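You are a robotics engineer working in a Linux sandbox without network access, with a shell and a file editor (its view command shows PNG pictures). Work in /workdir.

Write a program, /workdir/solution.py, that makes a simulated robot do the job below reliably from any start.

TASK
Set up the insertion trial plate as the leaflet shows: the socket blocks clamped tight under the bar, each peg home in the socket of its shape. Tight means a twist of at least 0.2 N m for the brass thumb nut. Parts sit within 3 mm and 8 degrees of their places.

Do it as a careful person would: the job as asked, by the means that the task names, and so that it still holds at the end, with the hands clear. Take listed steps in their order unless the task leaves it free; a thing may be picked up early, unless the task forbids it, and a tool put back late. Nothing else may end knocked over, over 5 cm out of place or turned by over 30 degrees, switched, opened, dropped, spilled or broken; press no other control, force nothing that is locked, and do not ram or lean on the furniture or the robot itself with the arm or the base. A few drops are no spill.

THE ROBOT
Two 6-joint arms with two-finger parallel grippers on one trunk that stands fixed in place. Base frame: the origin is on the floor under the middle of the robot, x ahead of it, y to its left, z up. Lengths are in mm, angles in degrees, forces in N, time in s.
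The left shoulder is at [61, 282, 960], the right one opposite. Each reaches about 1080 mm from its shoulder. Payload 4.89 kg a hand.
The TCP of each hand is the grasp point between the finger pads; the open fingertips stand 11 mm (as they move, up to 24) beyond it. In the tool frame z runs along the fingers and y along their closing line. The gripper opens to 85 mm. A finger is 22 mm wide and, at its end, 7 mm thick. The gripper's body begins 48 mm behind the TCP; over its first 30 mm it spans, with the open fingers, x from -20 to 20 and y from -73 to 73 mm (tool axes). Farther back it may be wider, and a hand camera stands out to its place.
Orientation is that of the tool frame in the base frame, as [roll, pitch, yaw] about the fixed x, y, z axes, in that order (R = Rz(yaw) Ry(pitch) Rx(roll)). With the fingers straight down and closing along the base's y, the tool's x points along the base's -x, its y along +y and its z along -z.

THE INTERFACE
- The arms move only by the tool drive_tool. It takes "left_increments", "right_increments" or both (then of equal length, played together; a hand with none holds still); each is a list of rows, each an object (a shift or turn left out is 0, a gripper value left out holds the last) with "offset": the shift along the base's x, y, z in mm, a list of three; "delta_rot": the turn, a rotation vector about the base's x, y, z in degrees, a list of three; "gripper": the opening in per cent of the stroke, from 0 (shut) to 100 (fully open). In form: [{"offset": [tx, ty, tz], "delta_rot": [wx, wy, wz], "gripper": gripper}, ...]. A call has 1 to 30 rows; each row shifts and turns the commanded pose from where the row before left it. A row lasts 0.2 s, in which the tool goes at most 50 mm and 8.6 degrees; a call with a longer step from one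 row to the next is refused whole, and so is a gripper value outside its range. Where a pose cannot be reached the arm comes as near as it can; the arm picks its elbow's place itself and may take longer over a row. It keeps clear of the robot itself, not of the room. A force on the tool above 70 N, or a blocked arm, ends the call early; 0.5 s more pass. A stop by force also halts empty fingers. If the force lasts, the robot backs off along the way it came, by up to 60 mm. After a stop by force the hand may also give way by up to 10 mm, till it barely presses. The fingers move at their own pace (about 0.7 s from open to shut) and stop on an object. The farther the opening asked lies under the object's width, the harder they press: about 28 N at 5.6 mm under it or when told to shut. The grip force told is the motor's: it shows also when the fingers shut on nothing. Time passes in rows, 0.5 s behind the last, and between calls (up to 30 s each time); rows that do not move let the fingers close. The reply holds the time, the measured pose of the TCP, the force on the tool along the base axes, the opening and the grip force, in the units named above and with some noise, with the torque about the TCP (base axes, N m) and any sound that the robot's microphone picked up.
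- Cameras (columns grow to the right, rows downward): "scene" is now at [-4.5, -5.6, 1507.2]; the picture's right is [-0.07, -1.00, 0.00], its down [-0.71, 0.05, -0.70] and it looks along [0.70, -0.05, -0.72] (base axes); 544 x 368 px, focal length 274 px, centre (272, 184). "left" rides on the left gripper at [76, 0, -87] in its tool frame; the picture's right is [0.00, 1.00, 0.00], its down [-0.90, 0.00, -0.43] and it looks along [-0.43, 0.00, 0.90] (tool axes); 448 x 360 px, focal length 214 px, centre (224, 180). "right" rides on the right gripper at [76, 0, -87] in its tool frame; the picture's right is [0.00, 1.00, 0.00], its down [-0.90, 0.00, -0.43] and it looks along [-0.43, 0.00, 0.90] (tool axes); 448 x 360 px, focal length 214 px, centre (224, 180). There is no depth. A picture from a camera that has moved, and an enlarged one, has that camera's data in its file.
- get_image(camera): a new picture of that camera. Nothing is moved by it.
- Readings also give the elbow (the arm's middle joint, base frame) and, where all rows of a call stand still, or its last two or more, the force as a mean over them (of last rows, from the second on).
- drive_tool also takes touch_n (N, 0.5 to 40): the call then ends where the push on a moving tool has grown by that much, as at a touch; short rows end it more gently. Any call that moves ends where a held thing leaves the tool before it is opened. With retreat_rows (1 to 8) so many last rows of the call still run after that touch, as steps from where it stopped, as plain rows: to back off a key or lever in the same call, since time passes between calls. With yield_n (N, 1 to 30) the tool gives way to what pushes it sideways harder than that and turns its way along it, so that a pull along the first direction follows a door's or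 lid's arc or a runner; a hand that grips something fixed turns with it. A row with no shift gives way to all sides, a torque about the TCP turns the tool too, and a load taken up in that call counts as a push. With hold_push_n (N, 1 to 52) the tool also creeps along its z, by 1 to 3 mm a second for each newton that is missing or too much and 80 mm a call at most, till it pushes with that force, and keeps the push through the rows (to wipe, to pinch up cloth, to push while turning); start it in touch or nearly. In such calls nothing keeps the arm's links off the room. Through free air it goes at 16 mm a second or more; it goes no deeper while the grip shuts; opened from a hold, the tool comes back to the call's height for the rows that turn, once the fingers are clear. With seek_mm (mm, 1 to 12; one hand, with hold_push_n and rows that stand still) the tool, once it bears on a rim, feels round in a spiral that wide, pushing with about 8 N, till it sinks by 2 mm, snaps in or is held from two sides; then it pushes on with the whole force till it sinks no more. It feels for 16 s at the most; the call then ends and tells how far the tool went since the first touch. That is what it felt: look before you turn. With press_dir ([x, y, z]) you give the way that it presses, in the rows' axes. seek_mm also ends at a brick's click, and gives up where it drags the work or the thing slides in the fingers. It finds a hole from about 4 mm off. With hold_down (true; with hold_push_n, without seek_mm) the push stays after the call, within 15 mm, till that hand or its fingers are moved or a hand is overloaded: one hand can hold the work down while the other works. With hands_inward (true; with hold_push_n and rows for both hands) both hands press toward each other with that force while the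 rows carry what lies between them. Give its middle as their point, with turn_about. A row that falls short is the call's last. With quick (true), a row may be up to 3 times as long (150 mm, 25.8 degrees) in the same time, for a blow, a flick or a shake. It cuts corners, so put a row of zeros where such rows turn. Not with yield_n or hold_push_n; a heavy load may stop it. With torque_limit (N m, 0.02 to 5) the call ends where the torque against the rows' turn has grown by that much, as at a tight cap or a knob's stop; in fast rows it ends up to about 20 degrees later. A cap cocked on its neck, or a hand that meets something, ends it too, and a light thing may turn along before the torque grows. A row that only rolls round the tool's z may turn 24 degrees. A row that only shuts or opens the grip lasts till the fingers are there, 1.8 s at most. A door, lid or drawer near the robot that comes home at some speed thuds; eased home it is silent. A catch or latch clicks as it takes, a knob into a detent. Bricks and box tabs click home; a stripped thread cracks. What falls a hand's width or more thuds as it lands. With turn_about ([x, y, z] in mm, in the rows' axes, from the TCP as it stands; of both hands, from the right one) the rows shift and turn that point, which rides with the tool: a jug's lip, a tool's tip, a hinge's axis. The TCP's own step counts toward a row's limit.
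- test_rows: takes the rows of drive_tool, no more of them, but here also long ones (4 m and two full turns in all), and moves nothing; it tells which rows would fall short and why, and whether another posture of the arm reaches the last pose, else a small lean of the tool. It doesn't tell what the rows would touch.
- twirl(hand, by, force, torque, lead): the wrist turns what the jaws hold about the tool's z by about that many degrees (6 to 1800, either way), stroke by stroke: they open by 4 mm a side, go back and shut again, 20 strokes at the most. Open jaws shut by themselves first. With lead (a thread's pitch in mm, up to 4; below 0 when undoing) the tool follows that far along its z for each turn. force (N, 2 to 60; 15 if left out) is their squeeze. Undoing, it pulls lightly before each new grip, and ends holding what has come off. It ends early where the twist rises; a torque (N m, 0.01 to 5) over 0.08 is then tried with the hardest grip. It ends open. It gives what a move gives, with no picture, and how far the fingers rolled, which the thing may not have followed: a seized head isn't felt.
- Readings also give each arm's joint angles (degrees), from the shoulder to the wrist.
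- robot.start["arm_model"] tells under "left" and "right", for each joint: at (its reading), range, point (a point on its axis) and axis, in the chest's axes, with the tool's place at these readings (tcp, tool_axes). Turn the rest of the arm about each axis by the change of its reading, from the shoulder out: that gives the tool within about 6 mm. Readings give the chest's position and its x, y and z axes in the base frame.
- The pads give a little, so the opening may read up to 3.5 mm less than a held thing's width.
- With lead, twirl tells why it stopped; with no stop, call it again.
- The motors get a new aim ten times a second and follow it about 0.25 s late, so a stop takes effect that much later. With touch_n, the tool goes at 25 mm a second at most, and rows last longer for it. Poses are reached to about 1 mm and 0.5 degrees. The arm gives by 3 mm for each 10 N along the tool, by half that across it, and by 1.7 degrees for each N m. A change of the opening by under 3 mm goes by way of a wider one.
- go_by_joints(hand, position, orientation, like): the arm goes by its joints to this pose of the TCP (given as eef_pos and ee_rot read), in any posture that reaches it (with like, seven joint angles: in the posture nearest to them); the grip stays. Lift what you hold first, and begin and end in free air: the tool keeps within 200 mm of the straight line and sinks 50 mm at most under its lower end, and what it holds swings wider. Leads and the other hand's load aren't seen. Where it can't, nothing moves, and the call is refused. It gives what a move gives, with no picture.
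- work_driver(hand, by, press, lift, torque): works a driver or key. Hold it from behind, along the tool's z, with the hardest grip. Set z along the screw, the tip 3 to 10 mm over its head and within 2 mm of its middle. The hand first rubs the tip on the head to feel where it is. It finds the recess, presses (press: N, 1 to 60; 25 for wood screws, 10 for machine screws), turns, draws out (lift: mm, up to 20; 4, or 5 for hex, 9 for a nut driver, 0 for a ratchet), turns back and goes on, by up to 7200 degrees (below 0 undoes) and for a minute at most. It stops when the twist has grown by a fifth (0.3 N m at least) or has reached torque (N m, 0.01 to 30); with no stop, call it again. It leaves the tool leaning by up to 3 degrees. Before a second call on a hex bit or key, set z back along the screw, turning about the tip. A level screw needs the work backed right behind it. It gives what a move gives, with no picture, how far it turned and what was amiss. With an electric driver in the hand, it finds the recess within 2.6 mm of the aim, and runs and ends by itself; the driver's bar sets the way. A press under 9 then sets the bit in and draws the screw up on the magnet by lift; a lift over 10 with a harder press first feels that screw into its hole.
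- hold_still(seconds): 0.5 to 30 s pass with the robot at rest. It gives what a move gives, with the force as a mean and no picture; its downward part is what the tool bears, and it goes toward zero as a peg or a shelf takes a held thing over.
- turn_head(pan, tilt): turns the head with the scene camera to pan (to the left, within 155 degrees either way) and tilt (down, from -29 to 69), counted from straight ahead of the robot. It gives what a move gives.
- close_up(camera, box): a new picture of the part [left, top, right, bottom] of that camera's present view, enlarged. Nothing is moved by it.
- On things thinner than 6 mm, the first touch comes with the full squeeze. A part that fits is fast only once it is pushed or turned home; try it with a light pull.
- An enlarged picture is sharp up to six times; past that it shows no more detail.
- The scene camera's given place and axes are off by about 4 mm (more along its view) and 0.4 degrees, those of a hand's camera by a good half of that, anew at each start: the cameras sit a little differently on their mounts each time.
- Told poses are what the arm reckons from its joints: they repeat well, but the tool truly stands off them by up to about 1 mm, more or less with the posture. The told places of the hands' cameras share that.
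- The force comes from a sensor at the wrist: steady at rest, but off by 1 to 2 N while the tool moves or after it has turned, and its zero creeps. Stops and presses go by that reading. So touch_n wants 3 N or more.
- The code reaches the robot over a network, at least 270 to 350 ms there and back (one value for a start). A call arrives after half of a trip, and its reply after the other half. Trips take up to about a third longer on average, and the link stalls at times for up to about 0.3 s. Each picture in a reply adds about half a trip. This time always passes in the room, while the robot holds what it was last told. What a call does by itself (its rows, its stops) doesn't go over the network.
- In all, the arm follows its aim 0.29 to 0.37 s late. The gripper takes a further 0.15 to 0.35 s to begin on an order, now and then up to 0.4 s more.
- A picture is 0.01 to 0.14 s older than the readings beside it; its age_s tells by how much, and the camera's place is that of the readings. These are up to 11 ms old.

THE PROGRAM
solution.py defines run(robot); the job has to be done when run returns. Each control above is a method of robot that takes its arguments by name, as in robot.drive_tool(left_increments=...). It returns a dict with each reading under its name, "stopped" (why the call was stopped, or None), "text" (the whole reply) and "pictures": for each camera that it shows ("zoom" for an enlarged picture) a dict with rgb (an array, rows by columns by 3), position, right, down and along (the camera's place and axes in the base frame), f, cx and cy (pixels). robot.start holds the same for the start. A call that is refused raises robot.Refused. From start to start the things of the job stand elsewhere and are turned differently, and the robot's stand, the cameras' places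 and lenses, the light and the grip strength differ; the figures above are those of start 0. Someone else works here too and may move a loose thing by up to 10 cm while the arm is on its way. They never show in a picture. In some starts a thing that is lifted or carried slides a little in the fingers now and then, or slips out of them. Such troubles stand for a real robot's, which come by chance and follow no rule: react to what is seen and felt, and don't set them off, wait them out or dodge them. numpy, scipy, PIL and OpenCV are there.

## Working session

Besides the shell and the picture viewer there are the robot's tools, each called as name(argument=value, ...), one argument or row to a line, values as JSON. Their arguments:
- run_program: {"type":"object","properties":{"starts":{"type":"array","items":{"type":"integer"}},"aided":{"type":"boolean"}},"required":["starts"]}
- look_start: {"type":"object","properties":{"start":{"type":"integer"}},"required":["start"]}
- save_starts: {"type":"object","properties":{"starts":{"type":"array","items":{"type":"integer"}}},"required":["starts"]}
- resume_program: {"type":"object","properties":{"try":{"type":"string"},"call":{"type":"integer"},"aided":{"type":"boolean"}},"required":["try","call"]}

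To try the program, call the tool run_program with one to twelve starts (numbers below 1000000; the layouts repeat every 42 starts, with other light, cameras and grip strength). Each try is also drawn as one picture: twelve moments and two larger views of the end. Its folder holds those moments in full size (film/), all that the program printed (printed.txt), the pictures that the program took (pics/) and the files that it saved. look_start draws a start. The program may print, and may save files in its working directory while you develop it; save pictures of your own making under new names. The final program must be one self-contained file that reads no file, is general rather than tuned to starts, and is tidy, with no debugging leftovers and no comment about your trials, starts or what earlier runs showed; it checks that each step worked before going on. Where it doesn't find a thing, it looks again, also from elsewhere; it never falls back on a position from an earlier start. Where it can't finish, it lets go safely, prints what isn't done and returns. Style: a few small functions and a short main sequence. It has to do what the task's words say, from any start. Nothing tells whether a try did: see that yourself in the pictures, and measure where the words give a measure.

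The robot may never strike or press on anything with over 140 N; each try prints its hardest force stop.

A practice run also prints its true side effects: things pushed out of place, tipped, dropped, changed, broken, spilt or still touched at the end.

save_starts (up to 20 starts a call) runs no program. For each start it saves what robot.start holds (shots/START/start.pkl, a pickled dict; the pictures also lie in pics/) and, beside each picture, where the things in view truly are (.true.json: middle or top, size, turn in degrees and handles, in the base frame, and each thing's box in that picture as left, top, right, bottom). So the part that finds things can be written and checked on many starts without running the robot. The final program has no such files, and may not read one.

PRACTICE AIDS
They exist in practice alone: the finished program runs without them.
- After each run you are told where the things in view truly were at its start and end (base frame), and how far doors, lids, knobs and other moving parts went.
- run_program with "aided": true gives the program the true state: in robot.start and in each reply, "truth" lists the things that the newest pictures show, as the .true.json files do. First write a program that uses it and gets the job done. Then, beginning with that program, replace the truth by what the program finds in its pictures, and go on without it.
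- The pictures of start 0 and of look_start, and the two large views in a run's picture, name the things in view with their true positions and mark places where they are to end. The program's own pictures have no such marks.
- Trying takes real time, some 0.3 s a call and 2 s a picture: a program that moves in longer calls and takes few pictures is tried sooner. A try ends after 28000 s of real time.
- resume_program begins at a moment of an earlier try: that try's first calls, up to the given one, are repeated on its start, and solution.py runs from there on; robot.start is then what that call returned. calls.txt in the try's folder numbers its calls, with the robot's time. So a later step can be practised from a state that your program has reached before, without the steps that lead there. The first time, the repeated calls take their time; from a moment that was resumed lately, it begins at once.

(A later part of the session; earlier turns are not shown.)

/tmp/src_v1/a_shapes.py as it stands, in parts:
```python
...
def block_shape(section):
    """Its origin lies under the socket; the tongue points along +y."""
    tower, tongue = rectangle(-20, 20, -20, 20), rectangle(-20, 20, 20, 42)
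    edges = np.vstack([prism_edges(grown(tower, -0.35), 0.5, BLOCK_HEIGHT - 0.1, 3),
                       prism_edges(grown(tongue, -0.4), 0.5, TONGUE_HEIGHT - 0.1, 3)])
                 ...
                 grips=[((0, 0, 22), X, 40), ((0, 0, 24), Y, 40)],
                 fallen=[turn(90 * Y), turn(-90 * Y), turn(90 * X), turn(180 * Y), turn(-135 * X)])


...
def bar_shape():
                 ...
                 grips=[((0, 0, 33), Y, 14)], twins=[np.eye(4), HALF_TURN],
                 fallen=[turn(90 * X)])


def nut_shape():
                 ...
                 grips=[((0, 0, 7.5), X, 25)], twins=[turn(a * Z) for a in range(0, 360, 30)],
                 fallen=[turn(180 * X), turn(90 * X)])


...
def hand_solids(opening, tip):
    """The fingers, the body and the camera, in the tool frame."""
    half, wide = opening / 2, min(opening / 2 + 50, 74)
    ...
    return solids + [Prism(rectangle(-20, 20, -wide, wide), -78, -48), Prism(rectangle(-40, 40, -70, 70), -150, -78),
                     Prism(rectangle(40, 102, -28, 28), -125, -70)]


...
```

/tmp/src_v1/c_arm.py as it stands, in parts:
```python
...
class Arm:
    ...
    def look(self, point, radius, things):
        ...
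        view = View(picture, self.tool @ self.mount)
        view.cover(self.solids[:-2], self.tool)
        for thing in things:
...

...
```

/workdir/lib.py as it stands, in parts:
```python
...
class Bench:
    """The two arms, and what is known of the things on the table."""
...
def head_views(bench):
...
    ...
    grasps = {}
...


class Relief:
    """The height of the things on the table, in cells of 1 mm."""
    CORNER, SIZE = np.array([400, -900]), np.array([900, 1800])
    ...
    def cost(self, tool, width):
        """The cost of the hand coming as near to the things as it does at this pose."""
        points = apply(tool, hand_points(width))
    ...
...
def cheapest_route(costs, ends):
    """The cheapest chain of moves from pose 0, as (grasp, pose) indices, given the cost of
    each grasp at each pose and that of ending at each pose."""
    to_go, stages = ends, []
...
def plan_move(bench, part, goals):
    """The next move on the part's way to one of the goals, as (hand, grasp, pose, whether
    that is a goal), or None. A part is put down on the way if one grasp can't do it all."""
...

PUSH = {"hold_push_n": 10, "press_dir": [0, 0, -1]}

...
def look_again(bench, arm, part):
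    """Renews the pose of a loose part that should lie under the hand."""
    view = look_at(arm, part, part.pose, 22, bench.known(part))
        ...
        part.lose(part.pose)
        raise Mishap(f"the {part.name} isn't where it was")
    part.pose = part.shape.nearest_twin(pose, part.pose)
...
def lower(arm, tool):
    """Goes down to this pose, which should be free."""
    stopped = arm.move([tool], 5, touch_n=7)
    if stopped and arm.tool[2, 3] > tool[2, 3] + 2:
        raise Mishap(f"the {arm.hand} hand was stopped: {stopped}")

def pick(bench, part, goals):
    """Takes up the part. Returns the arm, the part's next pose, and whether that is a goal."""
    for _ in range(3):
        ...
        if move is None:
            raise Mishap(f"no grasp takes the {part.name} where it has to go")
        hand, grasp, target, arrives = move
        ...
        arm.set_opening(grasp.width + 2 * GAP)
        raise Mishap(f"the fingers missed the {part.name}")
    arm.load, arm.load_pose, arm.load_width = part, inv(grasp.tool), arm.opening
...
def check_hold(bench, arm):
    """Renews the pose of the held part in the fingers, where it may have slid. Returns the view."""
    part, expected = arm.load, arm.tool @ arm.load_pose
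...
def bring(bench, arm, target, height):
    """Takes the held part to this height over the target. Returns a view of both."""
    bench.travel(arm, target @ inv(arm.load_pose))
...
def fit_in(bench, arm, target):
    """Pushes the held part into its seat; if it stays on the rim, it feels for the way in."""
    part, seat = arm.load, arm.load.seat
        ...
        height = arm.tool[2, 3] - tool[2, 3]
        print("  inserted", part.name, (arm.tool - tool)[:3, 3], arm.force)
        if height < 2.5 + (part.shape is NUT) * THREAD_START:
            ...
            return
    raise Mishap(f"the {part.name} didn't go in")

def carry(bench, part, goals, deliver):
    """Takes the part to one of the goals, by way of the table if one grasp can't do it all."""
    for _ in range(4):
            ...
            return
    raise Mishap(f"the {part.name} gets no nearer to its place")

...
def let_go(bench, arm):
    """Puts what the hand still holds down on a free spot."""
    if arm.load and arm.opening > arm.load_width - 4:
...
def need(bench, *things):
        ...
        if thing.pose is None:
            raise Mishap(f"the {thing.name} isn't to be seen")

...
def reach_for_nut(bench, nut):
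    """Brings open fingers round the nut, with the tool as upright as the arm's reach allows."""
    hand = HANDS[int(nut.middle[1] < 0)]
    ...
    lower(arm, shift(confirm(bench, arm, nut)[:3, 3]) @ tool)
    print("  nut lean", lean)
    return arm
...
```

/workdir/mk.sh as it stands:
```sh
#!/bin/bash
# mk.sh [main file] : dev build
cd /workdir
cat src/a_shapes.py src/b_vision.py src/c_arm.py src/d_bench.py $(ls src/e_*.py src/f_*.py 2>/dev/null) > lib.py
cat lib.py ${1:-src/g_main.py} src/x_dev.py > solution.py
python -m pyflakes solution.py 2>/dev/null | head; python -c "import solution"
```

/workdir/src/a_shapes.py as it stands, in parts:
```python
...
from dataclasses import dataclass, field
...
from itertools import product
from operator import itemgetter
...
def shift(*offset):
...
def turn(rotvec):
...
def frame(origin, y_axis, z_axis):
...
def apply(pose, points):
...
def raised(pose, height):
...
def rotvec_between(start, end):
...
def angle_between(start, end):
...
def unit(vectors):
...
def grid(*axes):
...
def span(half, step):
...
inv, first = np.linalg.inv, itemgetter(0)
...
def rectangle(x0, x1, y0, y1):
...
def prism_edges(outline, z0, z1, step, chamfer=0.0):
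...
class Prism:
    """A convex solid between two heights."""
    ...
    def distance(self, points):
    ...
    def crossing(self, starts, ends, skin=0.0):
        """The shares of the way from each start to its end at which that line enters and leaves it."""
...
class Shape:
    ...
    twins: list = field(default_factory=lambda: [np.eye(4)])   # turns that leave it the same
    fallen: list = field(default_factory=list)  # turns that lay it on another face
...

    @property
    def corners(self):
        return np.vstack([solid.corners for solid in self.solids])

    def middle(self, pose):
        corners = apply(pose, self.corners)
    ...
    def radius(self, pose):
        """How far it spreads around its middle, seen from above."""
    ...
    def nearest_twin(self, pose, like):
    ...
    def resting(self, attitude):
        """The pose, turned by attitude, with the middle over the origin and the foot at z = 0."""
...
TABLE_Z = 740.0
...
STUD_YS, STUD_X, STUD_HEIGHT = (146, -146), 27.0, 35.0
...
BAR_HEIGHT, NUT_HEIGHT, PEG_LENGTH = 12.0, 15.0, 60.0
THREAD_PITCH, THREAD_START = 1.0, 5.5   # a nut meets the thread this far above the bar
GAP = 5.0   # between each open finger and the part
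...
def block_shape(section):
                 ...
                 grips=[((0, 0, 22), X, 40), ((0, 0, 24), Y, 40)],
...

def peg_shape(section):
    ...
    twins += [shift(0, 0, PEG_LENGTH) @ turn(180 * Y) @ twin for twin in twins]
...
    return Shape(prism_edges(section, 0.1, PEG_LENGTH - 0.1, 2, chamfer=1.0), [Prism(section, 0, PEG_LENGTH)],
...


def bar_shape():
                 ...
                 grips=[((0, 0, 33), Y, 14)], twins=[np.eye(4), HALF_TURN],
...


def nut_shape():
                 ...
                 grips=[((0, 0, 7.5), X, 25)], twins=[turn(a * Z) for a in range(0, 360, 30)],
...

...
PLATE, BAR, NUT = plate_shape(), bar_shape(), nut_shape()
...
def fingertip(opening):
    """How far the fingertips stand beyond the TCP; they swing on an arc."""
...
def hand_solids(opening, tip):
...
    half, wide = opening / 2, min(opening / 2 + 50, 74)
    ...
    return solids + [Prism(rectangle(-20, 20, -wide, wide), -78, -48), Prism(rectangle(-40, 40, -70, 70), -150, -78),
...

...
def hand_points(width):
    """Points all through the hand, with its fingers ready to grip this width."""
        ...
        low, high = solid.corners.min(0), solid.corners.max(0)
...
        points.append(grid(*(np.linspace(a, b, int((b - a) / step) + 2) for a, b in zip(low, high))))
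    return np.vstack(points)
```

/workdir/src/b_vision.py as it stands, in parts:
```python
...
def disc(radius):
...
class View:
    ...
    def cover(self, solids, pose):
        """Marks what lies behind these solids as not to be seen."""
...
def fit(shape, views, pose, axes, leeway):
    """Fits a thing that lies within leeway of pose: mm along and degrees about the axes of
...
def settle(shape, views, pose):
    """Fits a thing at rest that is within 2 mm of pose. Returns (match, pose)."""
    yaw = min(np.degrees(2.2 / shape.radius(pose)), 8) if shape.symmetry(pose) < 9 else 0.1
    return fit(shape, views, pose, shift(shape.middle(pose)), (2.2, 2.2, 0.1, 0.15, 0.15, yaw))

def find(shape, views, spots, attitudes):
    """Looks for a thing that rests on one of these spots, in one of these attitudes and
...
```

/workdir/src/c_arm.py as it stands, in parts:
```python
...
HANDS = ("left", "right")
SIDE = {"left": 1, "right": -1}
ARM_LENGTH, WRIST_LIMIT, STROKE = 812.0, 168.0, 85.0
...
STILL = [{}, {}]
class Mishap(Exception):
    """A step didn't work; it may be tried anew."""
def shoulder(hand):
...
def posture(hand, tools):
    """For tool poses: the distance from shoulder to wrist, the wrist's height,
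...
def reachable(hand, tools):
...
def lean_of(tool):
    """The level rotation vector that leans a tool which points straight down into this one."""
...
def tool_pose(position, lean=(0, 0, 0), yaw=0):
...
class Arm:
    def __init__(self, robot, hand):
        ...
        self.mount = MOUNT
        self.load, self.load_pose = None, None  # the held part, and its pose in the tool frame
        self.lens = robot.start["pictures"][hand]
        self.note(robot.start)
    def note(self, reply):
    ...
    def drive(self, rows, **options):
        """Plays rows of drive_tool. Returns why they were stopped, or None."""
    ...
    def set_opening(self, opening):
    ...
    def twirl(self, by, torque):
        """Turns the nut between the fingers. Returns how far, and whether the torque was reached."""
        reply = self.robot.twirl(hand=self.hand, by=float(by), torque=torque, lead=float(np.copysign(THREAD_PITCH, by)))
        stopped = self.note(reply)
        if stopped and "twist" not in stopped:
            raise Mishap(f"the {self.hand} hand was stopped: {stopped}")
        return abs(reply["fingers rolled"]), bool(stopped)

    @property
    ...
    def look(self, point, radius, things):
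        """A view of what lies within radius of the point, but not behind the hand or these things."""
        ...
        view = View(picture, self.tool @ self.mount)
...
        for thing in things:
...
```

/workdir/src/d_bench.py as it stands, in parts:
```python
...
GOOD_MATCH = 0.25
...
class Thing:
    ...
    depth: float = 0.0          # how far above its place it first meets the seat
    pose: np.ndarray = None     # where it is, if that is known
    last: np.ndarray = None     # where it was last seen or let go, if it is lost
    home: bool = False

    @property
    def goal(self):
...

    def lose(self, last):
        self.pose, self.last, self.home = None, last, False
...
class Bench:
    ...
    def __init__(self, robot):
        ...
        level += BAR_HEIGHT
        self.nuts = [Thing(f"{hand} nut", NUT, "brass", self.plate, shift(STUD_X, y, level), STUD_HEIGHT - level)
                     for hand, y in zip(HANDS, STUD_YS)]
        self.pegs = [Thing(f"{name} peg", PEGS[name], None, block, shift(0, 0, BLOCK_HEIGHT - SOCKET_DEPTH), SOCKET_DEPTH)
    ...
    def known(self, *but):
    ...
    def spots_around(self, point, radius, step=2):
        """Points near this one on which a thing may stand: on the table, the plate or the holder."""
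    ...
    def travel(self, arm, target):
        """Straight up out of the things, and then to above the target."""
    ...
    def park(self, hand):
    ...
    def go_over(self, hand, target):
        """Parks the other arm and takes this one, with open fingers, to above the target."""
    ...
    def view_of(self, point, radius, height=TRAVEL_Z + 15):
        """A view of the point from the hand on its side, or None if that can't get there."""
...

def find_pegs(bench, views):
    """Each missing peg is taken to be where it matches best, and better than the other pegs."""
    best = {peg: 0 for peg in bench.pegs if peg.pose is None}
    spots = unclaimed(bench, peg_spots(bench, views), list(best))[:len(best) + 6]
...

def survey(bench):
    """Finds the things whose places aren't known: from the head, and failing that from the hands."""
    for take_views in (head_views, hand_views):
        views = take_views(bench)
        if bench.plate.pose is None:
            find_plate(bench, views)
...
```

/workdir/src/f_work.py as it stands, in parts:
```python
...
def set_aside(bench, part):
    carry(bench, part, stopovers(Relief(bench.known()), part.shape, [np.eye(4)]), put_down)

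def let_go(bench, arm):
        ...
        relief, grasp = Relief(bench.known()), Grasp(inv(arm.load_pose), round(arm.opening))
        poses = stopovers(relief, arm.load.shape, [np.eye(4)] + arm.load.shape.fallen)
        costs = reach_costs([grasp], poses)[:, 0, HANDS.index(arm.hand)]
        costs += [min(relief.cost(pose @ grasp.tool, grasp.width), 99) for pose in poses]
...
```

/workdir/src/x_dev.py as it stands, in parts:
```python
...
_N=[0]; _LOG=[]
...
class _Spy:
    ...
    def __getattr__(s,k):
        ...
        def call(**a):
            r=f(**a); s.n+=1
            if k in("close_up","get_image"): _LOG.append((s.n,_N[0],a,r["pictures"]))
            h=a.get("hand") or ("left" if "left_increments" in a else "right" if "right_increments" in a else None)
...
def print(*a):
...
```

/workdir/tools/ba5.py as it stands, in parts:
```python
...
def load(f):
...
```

```bash
cd /workdir
python - <<'E'
p='src/a_shapes.py';s=open(p).read()
s=s.replace("""    fallen: list = field(default_factory=list)  # turns that lay it on another face
""","""    fallen: list = field(default_factory=list)  # turns that lay it on another face
    rough_grips: list = field(default_factory=list)     # only good for standing it up
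""")
s=s.replace("fallen=[turn(90 * Y), turn(-90 * Y), turn(90 * X), turn(180 * Y), turn(-135 * X)])","fallen=[turn(90 * Y), turn(-90 * Y), turn(90 * X), turn(180 * Y), turn(-137.7 * X)])")
s=s.replace("""    return Shape(prism_edges(section, 0.1, PEG_LENGTH - 0.1, 2, chamfer=1.0), [Prism(section, 0, PEG_LENGTH)],
                 grips, twins, [inv(frame([0, 0, 0], Z, -side)) for side in flats if side[0] > -0.01])
""","""    faces = [side for side in flats if side[0] > -0.01 and (side[1] > -0.01 or not same)]
    rough_grips = [(across * (width.max() + width.min()) / 2 + 34 * Z, across, np.ptp(width))
                   for across in np.cross(Z, faces) for width in [section @ across[:2]]]
    return Shape(prism_edges(section, 0.1, PEG_LENGTH - 0.1, 2, chamfer=1.0), [Prism(section, 0, PEG_LENGTH)],
                 grips, twins, [inv(frame([0, 0, 0], Z, -side)) for side in faces], rough_grips)
""")
s=s.replace("""                 fallen=[turn(90 * X)])
""","""                 fallen=[turn(90 * X)], rough_grips=[((0, 0, 24), X, 44)])
""")
s=s.replace("fallen=[turn(180 * X), turn(90 * X)])","fallen=[turn(180 * X), turn(90 * X), turn(42.8 * X)])")
s=s.replace("""                     Prism(rectangle(40, 102, -28, 28), -125, -70)]""","""                     Prism(rectangle(40, 102, -28, 28), -125, -70), Prism(rectangle(-50, 50, -50, 50), -300, -150)]""")
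s=s.replace("        step = 5 if high[2] > -20 else 11\n","        step = 5 if high[2] > -20 else 11 if high[2] > -140 else 50\n")
s=s.replace('"""The fingers, the body and the camera, in the tool frame."""','"""The fingers, the body, the camera and the wrist, in the tool frame."""')
open(p,'w').write(s)
p='src/c_arm.py';s=open(p).read()
s=s.replace("view.cover(self.solids[:-2], self.tool)","view.cover(self.solids[:-3], self.tool)")
open(p,'w').write(s)
p='src/b_vision.py';s=open(p).read()
s=s.replace("(2.2, 2.2, 1.5, 0.15, 0.15, yaw))","(2.2, 2.2, 0.1, 0.15, 0.15, yaw))")
open(p,'w').write(s)
E
cat > src/e_plan.py <<'E'

# ------------------------------------------------------------------ choosing grasps

MOVE_COST = 10.0    # of one more picking up and putting down
MARGINS = {1: np.inf, 2: 3.0, 3: 1.0, 5: 0.6, 9: 0.4}   # the cost of the hand coming nearer than so many mm
# The cost of holding a grip's point so far from the fingertips and so far off their middle.
HOLDS = {(10, 0): 0.0, (4, 0): 0.9, (0, 0): 2.5}
CORNER_HOLDS = {(4, 6): 1.5, (4, -6): 1.5, (2, 8): 2.5, (2, -8): 2.5}


@dataclass(eq=False)
class Grasp:
    tool: np.ndarray    # in the part's frame
    width: float
    cost: float = 0.0

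    @cached_property
    def corners(self):
        solids = hand_solids(self.width + 2 * GAP, fingertip(self.width))
        return apply(self.tool, np.vstack([solid.corners for solid in solids]))


@cache
def grasps_of(shape, upright):
    """Each grip of the shape, either way round, at each tilt and hold; more of them for a fallen part."""
    grips, holds = (shape.grips, HOLDS) if upright else (shape.grips + shape.rough_grips, HOLDS | CORNER_HOLDS)
    tilts = np.array([4, 8, 12, *range(17, 180, 7)])
    grasps = {}
    for (point, closing, width), side, tilt in product(grips, (1, -1), [0, *tilts, *-tilts, 180]):
        axes = frame(point, side * closing, apply(turn(tilt * closing), -Z))
        for (depth, aside), cost in holds.items():
            tool = axes @ shift(aside, 0, depth - fingertip(width))
            points = apply(tool, hand_points(width))
            if all(solid.distance(points[abs(points).max(1) < 170]).min() > 1.5 for solid in shape.solids):
                for twin in shape.twins:
                    grasps[tuple(np.round(twin @ tool, 1).flat)] = Grasp(twin @ tool, width, cost)
    return list(grasps.values())


class Relief:
    """The height of the things on the table, in cells of 1 mm."""
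    CORNER, SIZE = np.array([400, -900]), np.array([900, 1800])

    def __init__(self, things):
        self.heights = np.zeros(self.SIZE, np.float32)
        for thing in things:
            for solid in thing.shape.solids:
                cells = self.cells(apply(thing.pose, solid.corners))
                (x0, y0), (x1, y1) = cells.min(0), cells.max(0) + 1
                feet = grid(np.arange(x0, x1), np.arange(y0, y1), [TABLE_Z]) + [*self.CORNER, 0]
                enter, leave = solid.crossing(*(apply(inv(thing.pose), feet + z * Z) for z in (0, 500)))
                patch = self.heights[x0:x1, y0:y1]
                patch[:] = np.maximum(patch, ((TABLE_Z + 500 * leave) * (enter < leave)).reshape(patch.shape))
        self.padded = {margin: cv2.dilate(self.heights, disc(margin)) + margin for margin in MARGINS}

    def cells(self, points):
        return np.clip(points[..., :2] - self.CORNER + 0.5, 0, self.SIZE - 1).astype(int)

    def cost(self, tool, width):
        """The cost of the hand coming as near to the things as it does at this pose."""
        points = apply(tool, hand_points(width))
        cells = self.cells(points) @ [self.SIZE[1], 1]
        return sum(cost for margin, cost in MARGINS.items() if (points[:, 2] < self.padded[margin].take(cells)).any())

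    def stopovers(self, shape, attitudes):
        """Poses on free parts of the table in which a part can be put down for a while."""
        room = cv2.distanceTransform(np.uint8(self.heights == 0), cv2.DIST_L2, 5) - shape.radius(np.eye(4))
        spots = grid(np.arange(620, 801, 20), span(440, 20), [TABLE_Z])
        room = room[tuple(self.cells(spots).T)]
        worth = np.where(room > 15, np.minimum(room, 70) - abs(spots - [680, 0, TABLE_Z]).sum(1) / 10, -np.inf)
        poses = []
        for _ in range(6):
            if np.isfinite(worth.max()):
                spot = spots[worth.argmax()]
                poses += [shift(spot) @ turn(yaw * Z) @ shape.resting(attitude)
                          for attitude in attitudes for yaw in range(0, 360, 30)]
                worth[np.linalg.norm(spots - spot, axis=1) < 90] = -np.inf
        return poses


def grasp_costs(grasps, poses):
    """The cost of each grasp at each pose of a part, for each hand, if nothing else were on the table."""
    held, corners = np.array([grasp.tool for grasp in grasps]), np.array([grasp.corners for grasp in grasps])

    @cache
    def attitude_costs(*up):
        _, closing, along = (up[:3] @ held[:, :3, :3]).T
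        lean, gap = np.degrees(np.arccos(np.clip(-along, -1, 1))), (corners @ up[:3]).min(1) + up[3] - TABLE_Z
        cost = sum(np.where(gap < margin, cost, 0) for margin, cost in MARGINS.items()) + lean ** 2 / 250
        return np.where((lean < 56) & (abs(closing) < 0.1), cost + [grasp.cost for grasp in grasps], np.inf)

    costs = np.array([attitude_costs(*pose[2].round(3)) for pose in poses])[..., None].repeat(2, -1)
    for pose, row in zip(poses, costs):
        some = np.isfinite(row[:, 0])
        for side, hand in enumerate(HANDS):
            tools = pose @ held[some]
            length, _, _, twist = posture(hand, raised(tools, 40))
            strain = (twist / 120) ** 2 + np.maximum(length - 795, 0) / 10
            row[some, side] += np.where(reachable(hand, tools) & (length < ARM_LENGTH), strain, np.inf)
    return costs


def cheapest_route(costs, ends):
    """The cheapest chain of moves from pose 0, as (grasp, pose) indices, given the cost of
    each grasp at each pose and that of ending at each pose."""
    to_go, stages = ends, []
    for _ in range(4):
        onward = costs + to_go[:, None]
        through = costs + onward.min(0) + MOVE_COST
        stages.append((through.argmin(1), onward.argmin(0)))
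        to_go = np.minimum(ends, through.min(1))
    route, pose = [], 0
    for best_grasp, best_pose in reversed(stages if np.isfinite(to_go[0]) else []):
        if not np.isfinite(ends[pose]):
            route.append((best_grasp[pose], best_pose[best_grasp[pose]]))
            pose = route[-1][1]
    return route


def plan_move(bench, part, goals):
    """The next move on the part's way to one of the goals, as (hand, grasp, pose, whether
    that is a goal), or None. A part is put down on the way if one grasp can't do it all."""
    relief, grasps = Relief(bench.known(part)), grasps_of(part.shape, part.upright)
    poses = [part.pose] + goals + relief.stopovers(part.shape, [np.eye(4)] if part.upright else part.shape.fallen)
    ends = np.full(len(poses), np.inf)
    ends[1:1 + len(goals)] = [angle_between(part.pose, goal) / 90 for goal in goals]
    costs, checked = grasp_costs(grasps, poses), set()
    useful = np.flatnonzero(np.isfinite(costs).any((0, 2)))
    costs, grasps = costs[:, useful], [grasps[k] for k in useful]
    while grasps and (route := cheapest_route(costs.reshape(len(poses), -1), ends)):
        unchecked = {0, *(index for _, index in route)} - checked
        if not unchecked:
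            (grasp, hand), index = divmod(route[0][0], 2), route[0][1]
            return HANDS[hand], grasps[grasp], poses[index], len(route) == 1
        for index in unchecked:
            for k in np.flatnonzero(np.isfinite(costs[index]).any(1)):
                costs[index, k] += relief.cost(poses[index] @ grasps[k].tool, grasps[k].width)
        checked |= unchecked
    return None
E
python - <<'E'
p='/workdir/src/a_shapes.py';s=open(p).read()
s=s.replace("from functools import cache\n","from functools import cache, cached_property\n")
open(p,'w').write(s)
p='/workdir/src/d_bench.py';s=open(p).read()
s=s.replace("""    def lose(self, last):""","""    @property
    def upright(self):
        return max((self.pose @ twin)[2, 2] for twin in self.shape.twins) > 0.98

    def lose(self, last):""")
open(p,'w').write(s)
E
./mk.sh; cat tools/t_plan.py
```

```text
from d import *
class R: pass
import lib; lib.GOOD_MATCH=0
data=[d for d in pickle.load(open('/tmp/fits.pkl','rb'))]
for s,L in logs():
    if len(sys.argv)>1 and s not in sys.argv[1:]: continue
    V=[View(e['pic'],told_camera(e['pic'])) for e in L if e['tag']=='survey']
    T=[e for e in L if e['tag']=='scene'][0]['truth']
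    r=R(); r.start=pickle.load(open('/workdir/shots/0/start.pkl','rb'))
    b=Bench(r); b.view_of=lambda *a:V[1]; find_plate(b,V); find_leaflet(b,V)
    lt=[t for e in L if isinstance(e['truth'],list) for t in e['truth'] if t['name']=='leaflet'][0]
    foot=apply(shift(lt['centre'])@turn(lt['yaw']*Z),[0,-96.5,-133])
    nuts=list(b.nuts)
    for t in sorted(T,key=lambda t:-t['centre'][1]):
        n=t['name'].split()
        th=b.holder if 'holder' in n else nuts.pop(0) if 'nut' in n else b.bar if 'bar' in n else [p for p in b.parts if p.name.startswith(n[0])][0]
        th.pose=shift(t['centre'])@turn(t['yaw']*Z)@shift(-(th.shape.corners.min(0)+th.shape.corners.max(0))/2)
    t0=time.time();out=[]
    for p in b.parts:
        if p.pose is None: continue
        txt=p.name[:3]+':'
        for i in range(4):
            m=plan_move(b,p,[p.goal@w for w in p.shape.twins])
            if m is None: txt+='NONE';break
            txt+='%s%.0f '%(m[0][0],np.linalg.norm(lean_of(m[2]@m[1].tool)));p.pose=m[2]
            if m[3]: break
        p.pose=p.goal; out.append(txt)
    print(s,(b.leaflet.pose[:2,3]-foot[:2]).round(),''.join(out),'%.0fs'%(time.time()-t0))
```

```bash
cd /workdir && python - <<'E'
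p='/workdir/src/a_shapes.py';s=open(p).read()
s=s.replace(", turn(180 * Y), turn(-137.7 * X)])",", turn(180 * Y)])").replace("turn(90 * X), turn(42.8 * X)])","turn(90 * X)])")
open(p,'w').write(s)
p='/workdir/src/f_work.py';s=open(p).read()
s=s.replace("stopovers(Relief(bench.known()), part.shape, [np.eye(4)])","Relief(bench.known()).stopovers(part.shape, [np.eye(4)])")
s=s.replace("poses = stopovers(relief, arm.load.shape, [np.eye(4)] + arm.load.shape.fallen)","poses = relief.stopovers(arm.load.shape, [np.eye(4)] + arm.load.shape.fallen)")
s=s.replace("reach_costs([grasp], poses)","grasp_costs([grasp], poses)")
open(p,'w').write(s)
E
./mk.sh
cat > tools/t_fall.py <<'E'
from d import *
class R: pass
r=R(); r.start=pickle.load(open('/workdir/shots/0/start.pkl','rb'))
rng=np.random.default_rng(1)
for k in [int(a) for a in sys.argv[2:]]:
    b=Bench(r); p=b.parts[k]
    t0=time.time(); n=len(grasps_of(p.shape,False)); print(p.name,n,'grasps %.0fs'%(time.time()-t0))
    for ai,att in enumerate(p.shape.fallen):
        out=[];t0=time.time()
        for i in range(int(sys.argv[1])):
            b.plate.pose=shift(rng.choice([840,890]),rng.choice([-150,-50,50]),752); b.leaflet.pose=shift(1050,0,740)@turn(25*Y)
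            while True:
                p.pose=shift(rng.uniform(600,980),rng.uniform(-500,450),740)@turn(rng.uniform(0,360)*Z)@p.shape.resting(att)
                if min(t.distance(apply(p.pose,p.shape.edges[:,:3])).min() for t in (b.plate,b.leaflet))>8: break
            txt='';at=p.middle[:2].round()
            for j in range(5):
                m=plan_move(b,p,Relief(b.known()).stopovers(p.shape,[np.eye(4)]))
                if m is None: txt+='NONE%s'%at;break
                txt+='%s%.0f/%.0f(%.1f)'%(m[0][0],np.linalg.norm(lean_of(p.pose@m[1].tool)),np.linalg.norm(lean_of(m[2]@m[1].tool)),m[1].cost);p.pose=m[2]
                if m[3]: break
            out.append(txt)
        print(' ',p.name,ai,' '.join(out),'%.0fs'%((time.time()-t0)/len(out)))
E
cd tools; nproc; for k in 0 4 5 7 8 9 10; do OMP_NUM_THREADS=1 timeout 550 python t_fall.py 6 $k > /tmp/f$k.txt 2>&1 & done; wait; cat /tmp/f{0,4,5,7,8,9,10}.txt
```

```text
2
red block 1000 grasps 6s
  red block 0 r4/4(1.5)r45/45(1.5) l45/45(1.5) r45/45(1.5) r45/45(1.5) l45/45(1.5) r45/45(1.5) 6s
  red block 1 r45/45(1.5) r4/4(1.5)r45/45(1.5) l45/45(1.5) l45/45(1.5) r38/52(1.5) r45/45(1.5) 4s
  red block 2 l45/45(0.0) r45/45(0.0) l3/3(0.0)l45/45(0.0) l45/45(0.0) l45/45(0.0) r45/45(0.0) 3s
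  red block 3 r0/0(0.9)r51/39(1.5)r45/45(0.0) r37/53(2.5)l45/45(0.0) r44/46(1.5)l45/45(0.0) l44/46(1.5)r45/45(0.0) l44/46(1.5)r45/45(0.0) r51/39(1.5)r45/45(0.0) 4s
bar 758 grasps 5s
  bar 0 r52/38(2.5) l52/38(2.5) l52/38(2.5) r52/38(2.5) l3/3(1.5)r52/38(2.5) r52/38(2.5) 4s
left nut 4816 grasps 4s
  left nut 0 NONE[ 961. -363.] NONE[761. 286.] NONE[610. 216.] NONE[ 651. -117.] NONE[973. 414.] NONE[ 705. -347.] 7s
  left nut 1 NONE[644.  92.] NONE[ 948. -462.] NONE[622. 108.] NONE[699. 298.] NONE[ 885. -361.] NONE[ 898. -319.] 3s
arch peg 4704 grasps 5s
  arch peg 0 r3/3(0.9)r45/45(1.5) r39/51(1.5) l45/45(1.5) r45/45(1.5) l3/3(0.9)l45/45(1.5) r45/45(1.5) 11s
  arch peg 1 l45/45(1.5) r3/3(0.9)l45/45(1.5) l45/45(1.5) r45/45(1.5) r3/3(0.9)r45/45(1.5) r3/3(0.9)r45/45(1.5) 5s
oval peg 3136 grasps 5s
  oval peg 0 r3/3(2.5)r45/45(2.5) r39/51(2.5) l45/45(2.5) r45/45(2.5) l3/3(2.5)l45/45(2.5) r45/45(2.5) 8s
keystone peg 4704 grasps 7s
  keystone peg 0 r3/3(0.9)r45/45(2.5) r39/51(2.5) l45/45(2.5) r45/45(2.5) l3/3(0.9)l45/45(2.5) r45/45(2.5) 11s
  keystone peg 1 l45/45(2.5) r3/3(0.9)l45/45(2.5) l45/45(2.5) r45/45(2.5) r3/3(0.9)r45/45(2.5) r3/3(0.9)r45/45(2.5) 5s
  keystone peg 2 l45/45(2.5) l45/45(2.5) l39/51(2.5) l45/45(2.5) l45/45(2.5) l45/45(2.5) 2s
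diamond peg 4704 grasps 6s
  diamond peg 0 r4/4(0.9)r45/45(2.5) l45/45(2.5) l45/45(2.5) r45/45(2.5) l4/4(0.9)l45/45(2.5) r45/45(2.5) 9s
```

```bash
cd /workdir/tools && OMP_NUM_THREADS=1 python - <<'E'
from d import *
g=grasps_of(NUT,False)
poses=[shift(700,0,740)@turn(90*Z)@NUT.resting(a) for a in [np.eye(4)]+NUT.fallen]
for P in poses:
    out=[]
    for k in g:
        t=P@k.tool
        if abs(t[2,1])<.1 and 36<np.linalg.norm(lean_of(t))<54 and abs(t[0,1])>.99 and t[1,2]>0:
            out.append((round(np.linalg.norm(lean_of(t))),k.cost,round(apply(P,k.corners)[:,2].min()-740,1)))
    print(sorted(out,key=lambda o:-o[2])[:12])
print(NUT.resting(NUT.fallen[1]))
E
```

```text
[(38, 2.5, np.float64(4.1)), (38, 2.5, np.float64(4.1)), (45, 2.5, np.float64(4.0)), (45, 2.5, np.float64(4.0)), (52, 2.5, np.float64(3.9)), (38, 1.5, np.float64(1.3)), (38, 1.5, np.float64(1.3)), (45, 1.5, np.float64(1.1)), (52, 1.5, np.float64(1.1)), (45, 1.5, np.float64(1.1)), (38, 2.5, np.float64(0.7)), (38, 2.5, np.float64(0.7))]
[(37, 2.5, np.float64(4.1)), (37, 2.5, np.float64(4.1)), (44, 2.5, np.float64(4.0)), (44, 2.5, np.float64(4.0)), (51, 2.5, np.float64(3.9)), (37, 1.5, np.float64(1.3)), (37, 1.5, np.float64(1.3)), (44, 1.5, np.float64(1.1)), (51, 1.5, np.float64(1.1)), (44, 1.5, np.float64(1.1)), (37, 2.5, np.float64(0.9)), (37, 2.5, np.float64(0.9))]
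[]
[[ 1.    0.    0.    0.  ]
 [ 0.    0.   -1.    7.5 ]
 [ 0.    1.    0.   12.84]
 [ 0.    0.    0.    1.  ]]
```

```bash
cd /workdir/tools && OMP_NUM_THREADS=1 python - <<'E'
from d import *
g=grasps_of(NUT,False)
poses=[shift(700,0,740)@turn(y*Z)@NUT.resting(a) for a in [np.eye(4)]+NUT.fallen for y in range(0,360,30)]
c=grasp_costs(g,poses).reshape(3,12,len(g),2)
ok=np.isfinite(c).any((1,3))
print(ok.sum(1),(ok[0]&ok[2]).sum(),(ok[1]&ok[2]).sum())
P=poses[24]
out=[]
for k in g:
    t=P@k.tool
    if abs(t[2,1])<.1 and 36<np.linalg.norm(lean_of(t))<54:
        out.append((round(np.linalg.norm(lean_of(t))),k.cost,float(round(apply(P,k.corners)[:,2].min()-740,1))))
print(len(out),sorted(out,key=lambda o:-o[2])[:12])
print(sorted({round(float(np.degrees(np.arctan2(k.tool[1,1],k.tool[0,1])))) for k in g}))
E
```

```text
[816 720 162] 0 0
84 [(38, 2.5, 9.4), (39, 2.5, 9.4), (38, 2.5, 9.4), (39, 2.5, 9.4), (45, 2.5, 9.3), (46, 2.5, 9.3), (45, 2.5, 9.3), (53, 2.5, 9.2), (52, 2.5, 9.2), (46, 2.5, 9.2), (38, 1.5, 6.6), (39, 1.5, 6.6)]
[-150, -120, -90, -60, -30, 0, 30, 60, 90, 120, 150, 180]
```

```bash
cd /workdir && python - <<'E'
p='src/e_plan.py';s=open(p).read()
s=s.replace("CORNER_HOLDS = {(4, 6): 1.5, (4, -6): 1.5, (2, 8): 2.5, (2, -8): 2.5}",
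"""CORNER_HOLDS = {(depth, side * aside): cost for side in (1, -1)
                for depth, aside, cost in ((4, 6, 1.5), (2, 6, 2.0), (2, 8, 2.5), (0, 3.5, 3.0))}""")
s=s.replace("""                poses += [shift(spot) @ turn(yaw * Z) @ shape.resting(attitude)
""","""                poses += [shift(spot + 3 * Z * (attitude[2, 2] < 0.5)) @ turn(yaw * Z) @ shape.resting(attitude)
""")
open(p,'w').write(s)

p='src/a_shapes.py';s=open(p).read()
s=s.replace("THREAD_PITCH, THREAD_START = 1.0, 5.5 ","THREAD_PITCH, THREAD_START = 1.0, 5.9 ")
open(p,'w').write(s)

p='src/c_arm.py';s=open(p).read()
s=s.replace("""        self.load, self.load_pose = None, None  # the held part, and its pose in the tool frame
""","""        self.load = self.load_pose = self.load_width = None     # the held part; its pose in the tool frame
""")
s=s.replace("""        reply = self.robot.twirl(hand=self.hand, by=float(by), torque=torque, lead=float(np.copysign(THREAD_PITCH, by)))
        stopped = self.note(reply)
        if stopped and "twist" not in stopped:
            raise Mishap(f"the {self.hand} hand was stopped: {stopped}")
        return abs(reply["fingers rolled"]), bool(stopped)
""","""        reply = self.robot.twirl(hand=self.hand, by=float(by), torque=torque, lead=THREAD_PITCH)
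        stopped = self.note(reply) or ""
        if stopped and "twist" not in stopped and "too hard" not in stopped:
            raise Mishap(f"the {self.hand} hand was stopped: {stopped}")
        return reply["fingers rolled"], "torque asked for" in stopped
""")
open(p,'w').write(s)

p='src/d_bench.py';s=open(p).read()
s=s.replace("""    last: np.ndarray = None     # where it was last seen or let go, if it is lost
    home: bool = False
""","""    last: np.ndarray = None     # where it was last seen or let go, once it has been lost
""")
s=s.replace("""    def lose(self, last):
        self.pose, self.last, self.home = None, last, False
""","""    @property
    def home(self):
        if self.pose is None or self.seat.pose is None:
            return False
        return self.is_near(raised(self.goal, np.clip(self.pose[2, 3] - self.goal[2, 3], 0, self.thread)), 3, 8)

    def is_near(self, pose, distance, angle):
        pose = self.shape.nearest_twin(pose, self.pose)
        return (np.linalg.norm(self.shape.middle(pose) - self.middle) < distance
                and angle_between(pose, self.pose) < angle + 15 * (self.shape is NUT))

    def lose(self):
        self.pose, self.last = None, self.last if self.pose is None else self.pose
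""")
s=s.replace("""    pose: np.ndarray = None     # where it is""","""    thread: float = 0.0         # how much of that way it has to be screwed down
    pose: np.ndarray = None     # where it is""")
s=s.replace("""shift(STUD_X, y, level), STUD_HEIGHT - level)
                     for hand, y in zip(HANDS, STUD_YS)]""","""shift(STUD_X, y, level), STUD_HEIGHT - level,
                           THREAD_START) for hand, y in zip(HANDS, STUD_YS)]
        self.clamped = False""")
s=s.replace('''def survey(bench):
    """Finds the things whose places aren't known: from the head, and failing that from the hands."""
    for take_views in (head_views, hand_views):
        views = take_views(bench)
''','''def look_where_last(bench, thing):
    view = bench.view_of(thing.shape.middle(thing.last), min(thing.shape.radius(thing.last) + 42, 170))
    score, pose = settle(thing.shape, [view], thing.last) if view else (0, None)
    if score > GOOD_MATCH:
        thing.pose = pose


def survey(bench):
    """Finds the things whose places aren't known: where they last were, else from the head, else from the hands."""
    lost = [part for part in bench.parts if part.pose is None and part.last is not None]
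    for part in sorted(lost, key=lambda part: part.last[1, 3]):
        look_where_last(bench, part)
    for take_views in (head_views, hand_views):
        if all(thing.pose is not None for thing in [bench.plate] + bench.parts):
            return
        views = take_views(bench)
''')
s=s.replace("""            find_pegs(bench, views)
        if all(thing.pose is not None for thing in [bench.plate] + bench.parts):
            return""","""            find_pegs(bench, views)
""")
open(p,'w').write(s)
E
cat > src/f_work.py <<'E'

# ------------------------------------------------------------------ handling parts

PUSH = {"hold_push_n": 10, "press_dir": [0, 0, -1]}


def look_at(arm, part, pose, margin, things):
    radius = np.linalg.norm(np.ptp(part.shape.corners, axis=0)) / 2
    return arm.look(part.shape.middle(pose), min(radius + margin, 150), things)


def look_again(bench, arm, part):
    """Renews the pose of a loose part that should lie under the hand."""
    view = look_at(arm, part, part.pose, 22, bench.known(part))
    attitude = shift(-part.pose[:3, 3]) @ part.pose
    score, pose = find(part.shape, [view], bench.spots_around(part.middle, 10), [attitude])
    if score < GOOD_MATCH:
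        raise Mishap(f"the {part.name} isn't where it was")
    part.pose = part.shape.nearest_twin(pose, part.pose)


def confirm(bench, arm, part):
    """Renews the pose of a part that should be just where it is thought to be."""
    score, pose = settle(part.shape, [look_at(arm, part, part.pose, 12, bench.known(part))], part.pose)
    if score < 0.7 * GOOD_MATCH:
        raise Mishap(f"the {part.name} isn't where it should be")
    part.pose = pose


def lower(arm, tool):
    """Goes down to this pose, which should be free."""
    stopped = arm.move([tool], 5, touch_n=7)
    if stopped and arm.tool[2, 3] > tool[2, 3] + 2.5:
        raise Mishap(f"the {arm.hand} hand was stopped: {stopped}")


def pick(bench, part, goals):
    """Takes up the part. Returns the arm, the part's next pose, and whether that is a goal."""
    for _ in range(3):
        planned, move = part.pose, plan_move(bench, part, goals)
        if move is None:
            raise Mishap(f"no grasp takes the {part.name} where it has to go")
        hand, grasp, target, arrives = move
        arm = bench.go_over(hand, part.pose @ grasp.tool)
        look_again(bench, arm, part)
        if part.is_near(planned, 3, 4):
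            break
    arm.set_opening(grasp.width + 2 * GAP)
    lower(arm, raised(part.pose @ grasp.tool, 32))
    confirm(bench, arm, part)
    lower(arm, part.pose @ grasp.tool)
    arm.set_opening(0)
    if not -(4.5 if part.upright else 11) < arm.opening - grasp.width < 2.5:
        arm.set_opening(grasp.width + 2 * GAP)
        raise Mishap(f"the fingers missed the {part.name}")
    arm.load, arm.load_pose, arm.load_width = part, inv(grasp.tool), arm.opening
    part.lose()
    return arm, target, arrives


def check_hold(bench, arm):
    """Renews the pose of the held part in the fingers, where it may have slid. Returns the view."""
    part, expected = arm.load, arm.tool @ arm.load_pose
    view = look_at(arm, part, expected, 25, bench.known(part.seat))
    pads = arm.tool @ shift(0, 0, 12)
    same = fit(part.shape, [view], arm.tool @ arm.load_pose, pads, (1.2, 0.6, 1.2, 0.4, 1.2, 0.4))
    slid = fit(part.shape, [view], arm.tool @ arm.load_pose, pads, (9, 0.6, 9, 0.4, 14, 0.4))
    score, pose = slid if slid[0] > same[0] + 0.04 else same
    if score > 0.7 * GOOD_MATCH:
        arm.load_pose = inv(arm.tool) @ pose
    view.cover(part.shape.solids, arm.tool @ arm.load_pose)
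    return view


def bring(bench, arm, target, height):
    """Takes the held part to this height over the target. Returns a view of both."""
    bench.travel(arm, target @ inv(arm.load_pose))
    check_hold(bench, arm)
    arm.load.last = raised(target, arm.load.thread)
    lower(arm, raised(target, height) @ inv(arm.load_pose))
    return check_hold(bench, arm)


def release(bench, arm, pose):
    arm.set_opening(arm.opening + 2 * GAP)
    arm.load.pose, arm.load = pose, None
    bench.go_over(arm.hand, arm.tool)


def put_down(bench, arm, target):
    part = arm.load
    bring(bench, arm, target, 9)
    arm.move([raised(target, -7) @ inv(arm.load_pose)], 2.5, touch_n=5)
    release(bench, arm, target)
    look_again(bench, arm, part)


def fit_in(bench, arm, target):
    """Pushes the held part into its seat; if it stays on the rim, it feels for the way in."""
    part, seat = arm.load, arm.load.seat
    view = bring(bench, arm, target, part.depth + 7)
    _, seen = fit(seat.shape, [view], seat.pose, shift(target[:3, 3]), (1.5, 1.5, 1, 0.1, 0.1, 0.6))
    tool = raised(seen @ inv(seat.pose) @ target, part.thread) @ inv(arm.load_pose)
    arm.move([raised(tool, part.depth - part.thread + 3), tool], 2.5, touch_n=8)
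    for options in (PUSH, PUSH | {"seek_mm": 3}):
        arm.drive(3 * STILL, **options)
        print("  inserted", part.name, (arm.tool - tool)[:3, 3], arm.force)
        if arm.tool[2, 3] < tool[2, 3] + 2.8:
            release(bench, arm, raised(target, part.thread))
            confirm(bench, arm, part)
            return
    raise Mishap(f"the {part.name} didn't go in")


def carry(bench, part, goals, deliver):
    """Takes the part to one of the goals, by way of the table if one grasp can't do it all."""
    for _ in range(4):
        arm, target, arrives = pick(bench, part, goals)
        print(part.name, arm.hand, "lean", lean_of(arm.tool), "to", target[:3, 3], arrives)
        (deliver if arrives else put_down)(bench, arm, target)
        if arrives:
            return
    raise Mishap(f"the {part.name} gets no nearer to its place")


def set_aside(bench, part):
    """Stands the part upright on a free spot."""
    carry(bench, part, Relief(bench.known()).stopovers(part.shape, [np.eye(4)]), put_down)


def let_go(bench, arm):
    """Puts what the hand still holds down on a free spot."""
    if arm.load and arm.opening > arm.load_width / 2:
        relief, grasp = Relief(bench.known()), Grasp(inv(arm.load_pose), round(arm.opening))
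        poses = relief.stopovers(arm.load.shape, [np.eye(4)] + arm.load.shape.fallen)
        costs = grasp_costs([grasp], poses)[:, 0, HANDS.index(arm.hand)]
        costs += [min(relief.cost(pose @ grasp.tool, grasp.width), 99) for pose in poses]
        put_down(bench, arm, poses[costs.argmin()])
    arm.load = None


# ------------------------------------------------------------------ the steps

SNUG, TIGHT = 0.1, (0.28, 0.25, 0.23)   # N m; a lesser twist is asked for only if the fingers slip


def calibrate(bench, hand):
    for x, y in ((720, 200), (660, 420), (760, 0)):
        if bench.go_over(hand, tool_pose([x, y * SIDE[hand], 900])).calibrate():
            return


def is_in_the_way(bench, part):
    """Whether a loose part is on the plate, or where the fingers go round a stud."""
    outline = apply(part.pose, part.shape.edges[:, :3])
    to_stud = min(np.linalg.norm(outline - nut.goal[:3, 3], axis=1).min() for nut in bench.nuts)
    return to_stud < 38 or bench.plate.distance(outline * [1, 1, 0] + (TABLE_Z + 3) * Z).min() < -1


def install(bench, part):
    for other in bench.parts:
        if other.pose is not None and not other.home and is_in_the_way(bench, other):
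            set_aside(bench, other)
    if not part.upright:
        set_aside(bench, part)
    carry(bench, part, [part.goal @ twin for twin in part.shape.twins], fit_in)
    if not part.home:
        raise Mishap(f"the {part.name} doesn't sit right")


def reach_for_nut(bench, nut):
    """Brings open fingers round the nut, with the tool as upright as the arm's reach allows."""
    hand = HANDS[int(nut.middle[1] < 0)]
    outward = unit((nut.middle - shoulder(hand)) * [1, 1, 0])
    for lean in range(16):
        tool = tool_pose(10 * Z, lean * np.cross(outward, Z)) @ shift(0, 0, 6 - lean / 2 - fingertip(25))
        if reachable(hand, shift(nut.pose[:3, 3]) @ tool):
            break
    arm = bench.go_over(hand, shift(nut.pose[:3, 3]) @ tool)
    arm.set_opening(25 + 2 * GAP)
    lower(arm, shift(nut.pose[:3, 3] + 25 * Z) @ tool)
    confirm(bench, arm, nut)
    lower(arm, shift(nut.pose[:3, 3]) @ tool)
    print("  nut lean", lean)
    return arm


def screw(arm, nut, by, torque):
    """Turns the nut on by so many degrees or till the torque. Returns how far, and whether it was reached."""
    rolled, reached = arm.twirl(by, torque)
    nut.pose = raised(nut.pose, -min(THREAD_PITCH * rolled / 360, nut.pose[2, 3] - nut.goal[2, 3]))
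    return rolled, reached


def run_down(bench, nut):
    """Turns the nut down to just above the bar."""
    def turns_left():
        return (nut.pose[2, 3] - nut.goal[2, 3] - 0.5) / THREAD_PITCH

    arm = reach_for_nut(bench, nut) if turns_left() > 0.1 else None
    while turns_left() > 0.1:
        rolled, reached = screw(arm, nut, 360 * min(turns_left(), 2), SNUG)
        if turns_left() > 1 and (reached or rolled < 6):
            raise Mishap(f"the {nut.name} doesn't turn freely")


def tighten(bench, nut, torque):
    """Returns how far the fingers turned till the nut held this torque, or None if it never did."""
    arm, total = reach_for_nut(bench, nut), 0
    for _ in range(3):
        rolled, reached = screw(arm, nut, 240, torque)
        total += rolled
        if reached and (rolled < 20 or torque == SNUG):
            return total
    return None


def clamp(bench):
    """One nut tightened alone would lever the bar up, so they take turns till neither gives."""
    left, right = bench.nuts
    for nut in (left, right):
        run_down(bench, nut)
    tighten(bench, right, SNUG)
    slips, before = 0, None
    for nut in (left, right) * 4:
        turned = tighten(bench, nut, TIGHT[min(slips, len(TIGHT) - 1)])
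        if None not in (before, turned) and turned < 30:
            bench.clamped = True
            return
        slips, before = slips + (turned is None), turned
    raise Mishap("the nuts don't get tight")


def undone(bench):
    """The steps still to do, in the leaflet's order, as (name, part)."""
    steps = [(f"fit the {part.name}", part) for part in bench.parts if not part.home]
    if not bench.clamped:
        steps.insert(sum(part not in bench.pegs for _, part in steps), ("tighten the nuts", None))
    return steps


def next_step(bench):
    for arm in bench.arms.values():
        let_go(bench, arm)
    part = undone(bench)[0][1]
    if part is None:
        clamp(bench)
    elif part.pose is not None and part.seat.pose is not None:
        install(bench, part)
    else:
        survey(bench)
        for t in bench.known(): print(t.name, t.middle)
        for thing in (part.seat, part):
            if thing.pose is None:
                raise Mishap(f"the {thing.name} isn't to be seen")


def doubt(bench):
    """After a mishap, all that is loose is looked at anew."""
    for part in bench.parts:
        if not part.home or (part in bench.blocks and not bench.bar.home):
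            part.lose()
E
cat > src/g_main.py <<'E'


def run(robot):
    bench = Bench(robot)
    for hand in HANDS:
        calibrate(bench, hand)
    mishaps = 0
    while undone(bench) and mishaps < 12:
        try:
            next_step(bench)
        except Mishap as mishap:
            print("MISHAP", mishap)
            mishaps += 1
            doubt(bench)
    for hand in HANDS:
        bench.park(hand)
    print("NOT DONE" if undone(bench) else "ALL DONE", [name for name, _ in undone(bench)])
E
./mk.sh; cd tools; OMP_NUM_THREADS=1 timeout 500 python t_fall.py 4 5
```

```text
left nut 7594 grasps 2s
  left nut 0 r51/39(2.0)r45/45(2.0) l51/39(2.0)l45/45(2.0) l51/39(2.0)l45/45(2.0) r51/39(2.0)r45/45(2.0) 5s
  left nut 1 l38/52(3.0) r45/45(3.0) l45/45(3.0) r45/45(3.0) 2s
```

```bash
cd /workdir && python - <<'E'
p='src/f_work.py';s=open(p).read()
s=s.replace('''    for arm in bench.arms.values():
        let_go(bench, arm)
    part = undone''','''    part = undone''')
s=s.replace('''def doubt(bench):
    """After a mishap, all that is loose is looked at anew."""
    for part in bench.parts:
        if not part.home or (part in bench.blocks and not bench.bar.home):
            part.lose()
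''','''def recover(bench):
    """After a mishap the hands are emptied, and all that is loose is looked at anew."""
    for arm in bench.arms.values():
        let_go(bench, arm)
    for part in bench.parts:
        if not part.home or (part in bench.blocks and not bench.bar.home):
            part.lose()
    survey(bench)
''')
open(p,'w').write(s)
p='src/x_dev.py';s=open(p).read()
s=s.replace('''_LOG.append((s.n,_N[0],a,r["pictures"]))''','''_LOG.append((s.n,_N[0],a,r["pictures"],r.get("truth")))''')
open(p,'w').write(s)
E
cat > src/g_main.py <<'E'


def run(robot):
    bench = Bench(robot)
    for hand in HANDS:
        calibrate(bench, hand)
    mishaps, step = 0, next_step
    while undone(bench) and mishaps < 12:
        try:
            step(bench)
            step = next_step
        except Mishap as mishap:
            print("MISHAP", mishap)
            mishaps, step = mishaps + 1, recover
    for hand in HANDS:
        bench.park(hand)
    print("NOT DONE" if undone(bench) else "ALL DONE", [name for name, _ in undone(bench)])
E
cat > src/x7.py <<'E'

def run(robot):
    global peg_spots
    bench = Bench(robot)
    for hand in HANDS:
        calibrate(bench, hand)
    survey(bench)
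    rng=np.random.default_rng(int(abs(robot.start["left_eef_pos"][0]*10+robot.start["right_eef_pos"][1]*1000)))
    def truth(part):
        T=[e for e in _LOG if e[2]["camera"]=="scene" and "box" not in e[2]][-1][4]
        key=part.name.split()[0] if part.shape is not NUT else "nut"
        return [t for t in T if key in t["name"]]
    real=peg_spots
    def peg_spots(bench,views):
        return [np.array(t["centre"]) for p in bench.pegs if p.pose is None for t in truth(p)]
    order=list(rng.permutation([7,8,9,10,4,5,rng.integers(4),rng.integers(4)]))
    for k in order:
        part=bench.parts[k]
        if part.pose is None: continue
        try:
            arm,target,_=pick(bench,part,Relief(bench.known()).stopovers(part.shape,[np.eye(4)]))
            to=shift([rng.uniform(660,820),rng.uniform(-300,300),740]-target[:3,3])@target
            bench.travel(arm,to@inv(arm.load_pose))
            a=rng.uniform(0,6.3); v=rng.uniform(0,25); d=[v*np.cos(a),v*np.sin(a),0]
            arm.drive([{"offset":[0,0,-rng.uniform(0,25)],"gripper":100*(arm.opening+12)/85}]+[{"offset":d}]*3+STILL)
            arm.load=None; part.last=raised(part.last,0)
            at=(arm.tool@arm.load_pose)[:3,3]
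            for p in bench.parts:
                if p.pose is not None and np.linalg.norm((p.middle-at)[:2])<130: p.lose()
            head_views(bench)
            print("DROP",part.name,at.round(),[(t["centre"],t["yaw"],t["tilt"]) for t in truth(part)])
            survey(bench)
            if part.pose is None: print("RESULT",part.name,"notfound"); continue
            print("FOUND",part.name,part.middle,rotvec_between(np.eye(4),part.pose),part.upright)
            if not part.upright:
                set_aside(bench,part)
                print("RESULT",part.name,"stood" if part.upright else "stilldown")
            else: print("RESULT",part.name,"upright")
        except Mishap as m:
            print("RESULT",part.name,"mishap",m)
            try: recover(bench)
            except Mishap as m: print("RESULT recover failed",m); break
E
./mk.sh src/x7.py
```

```text
(no output)
```

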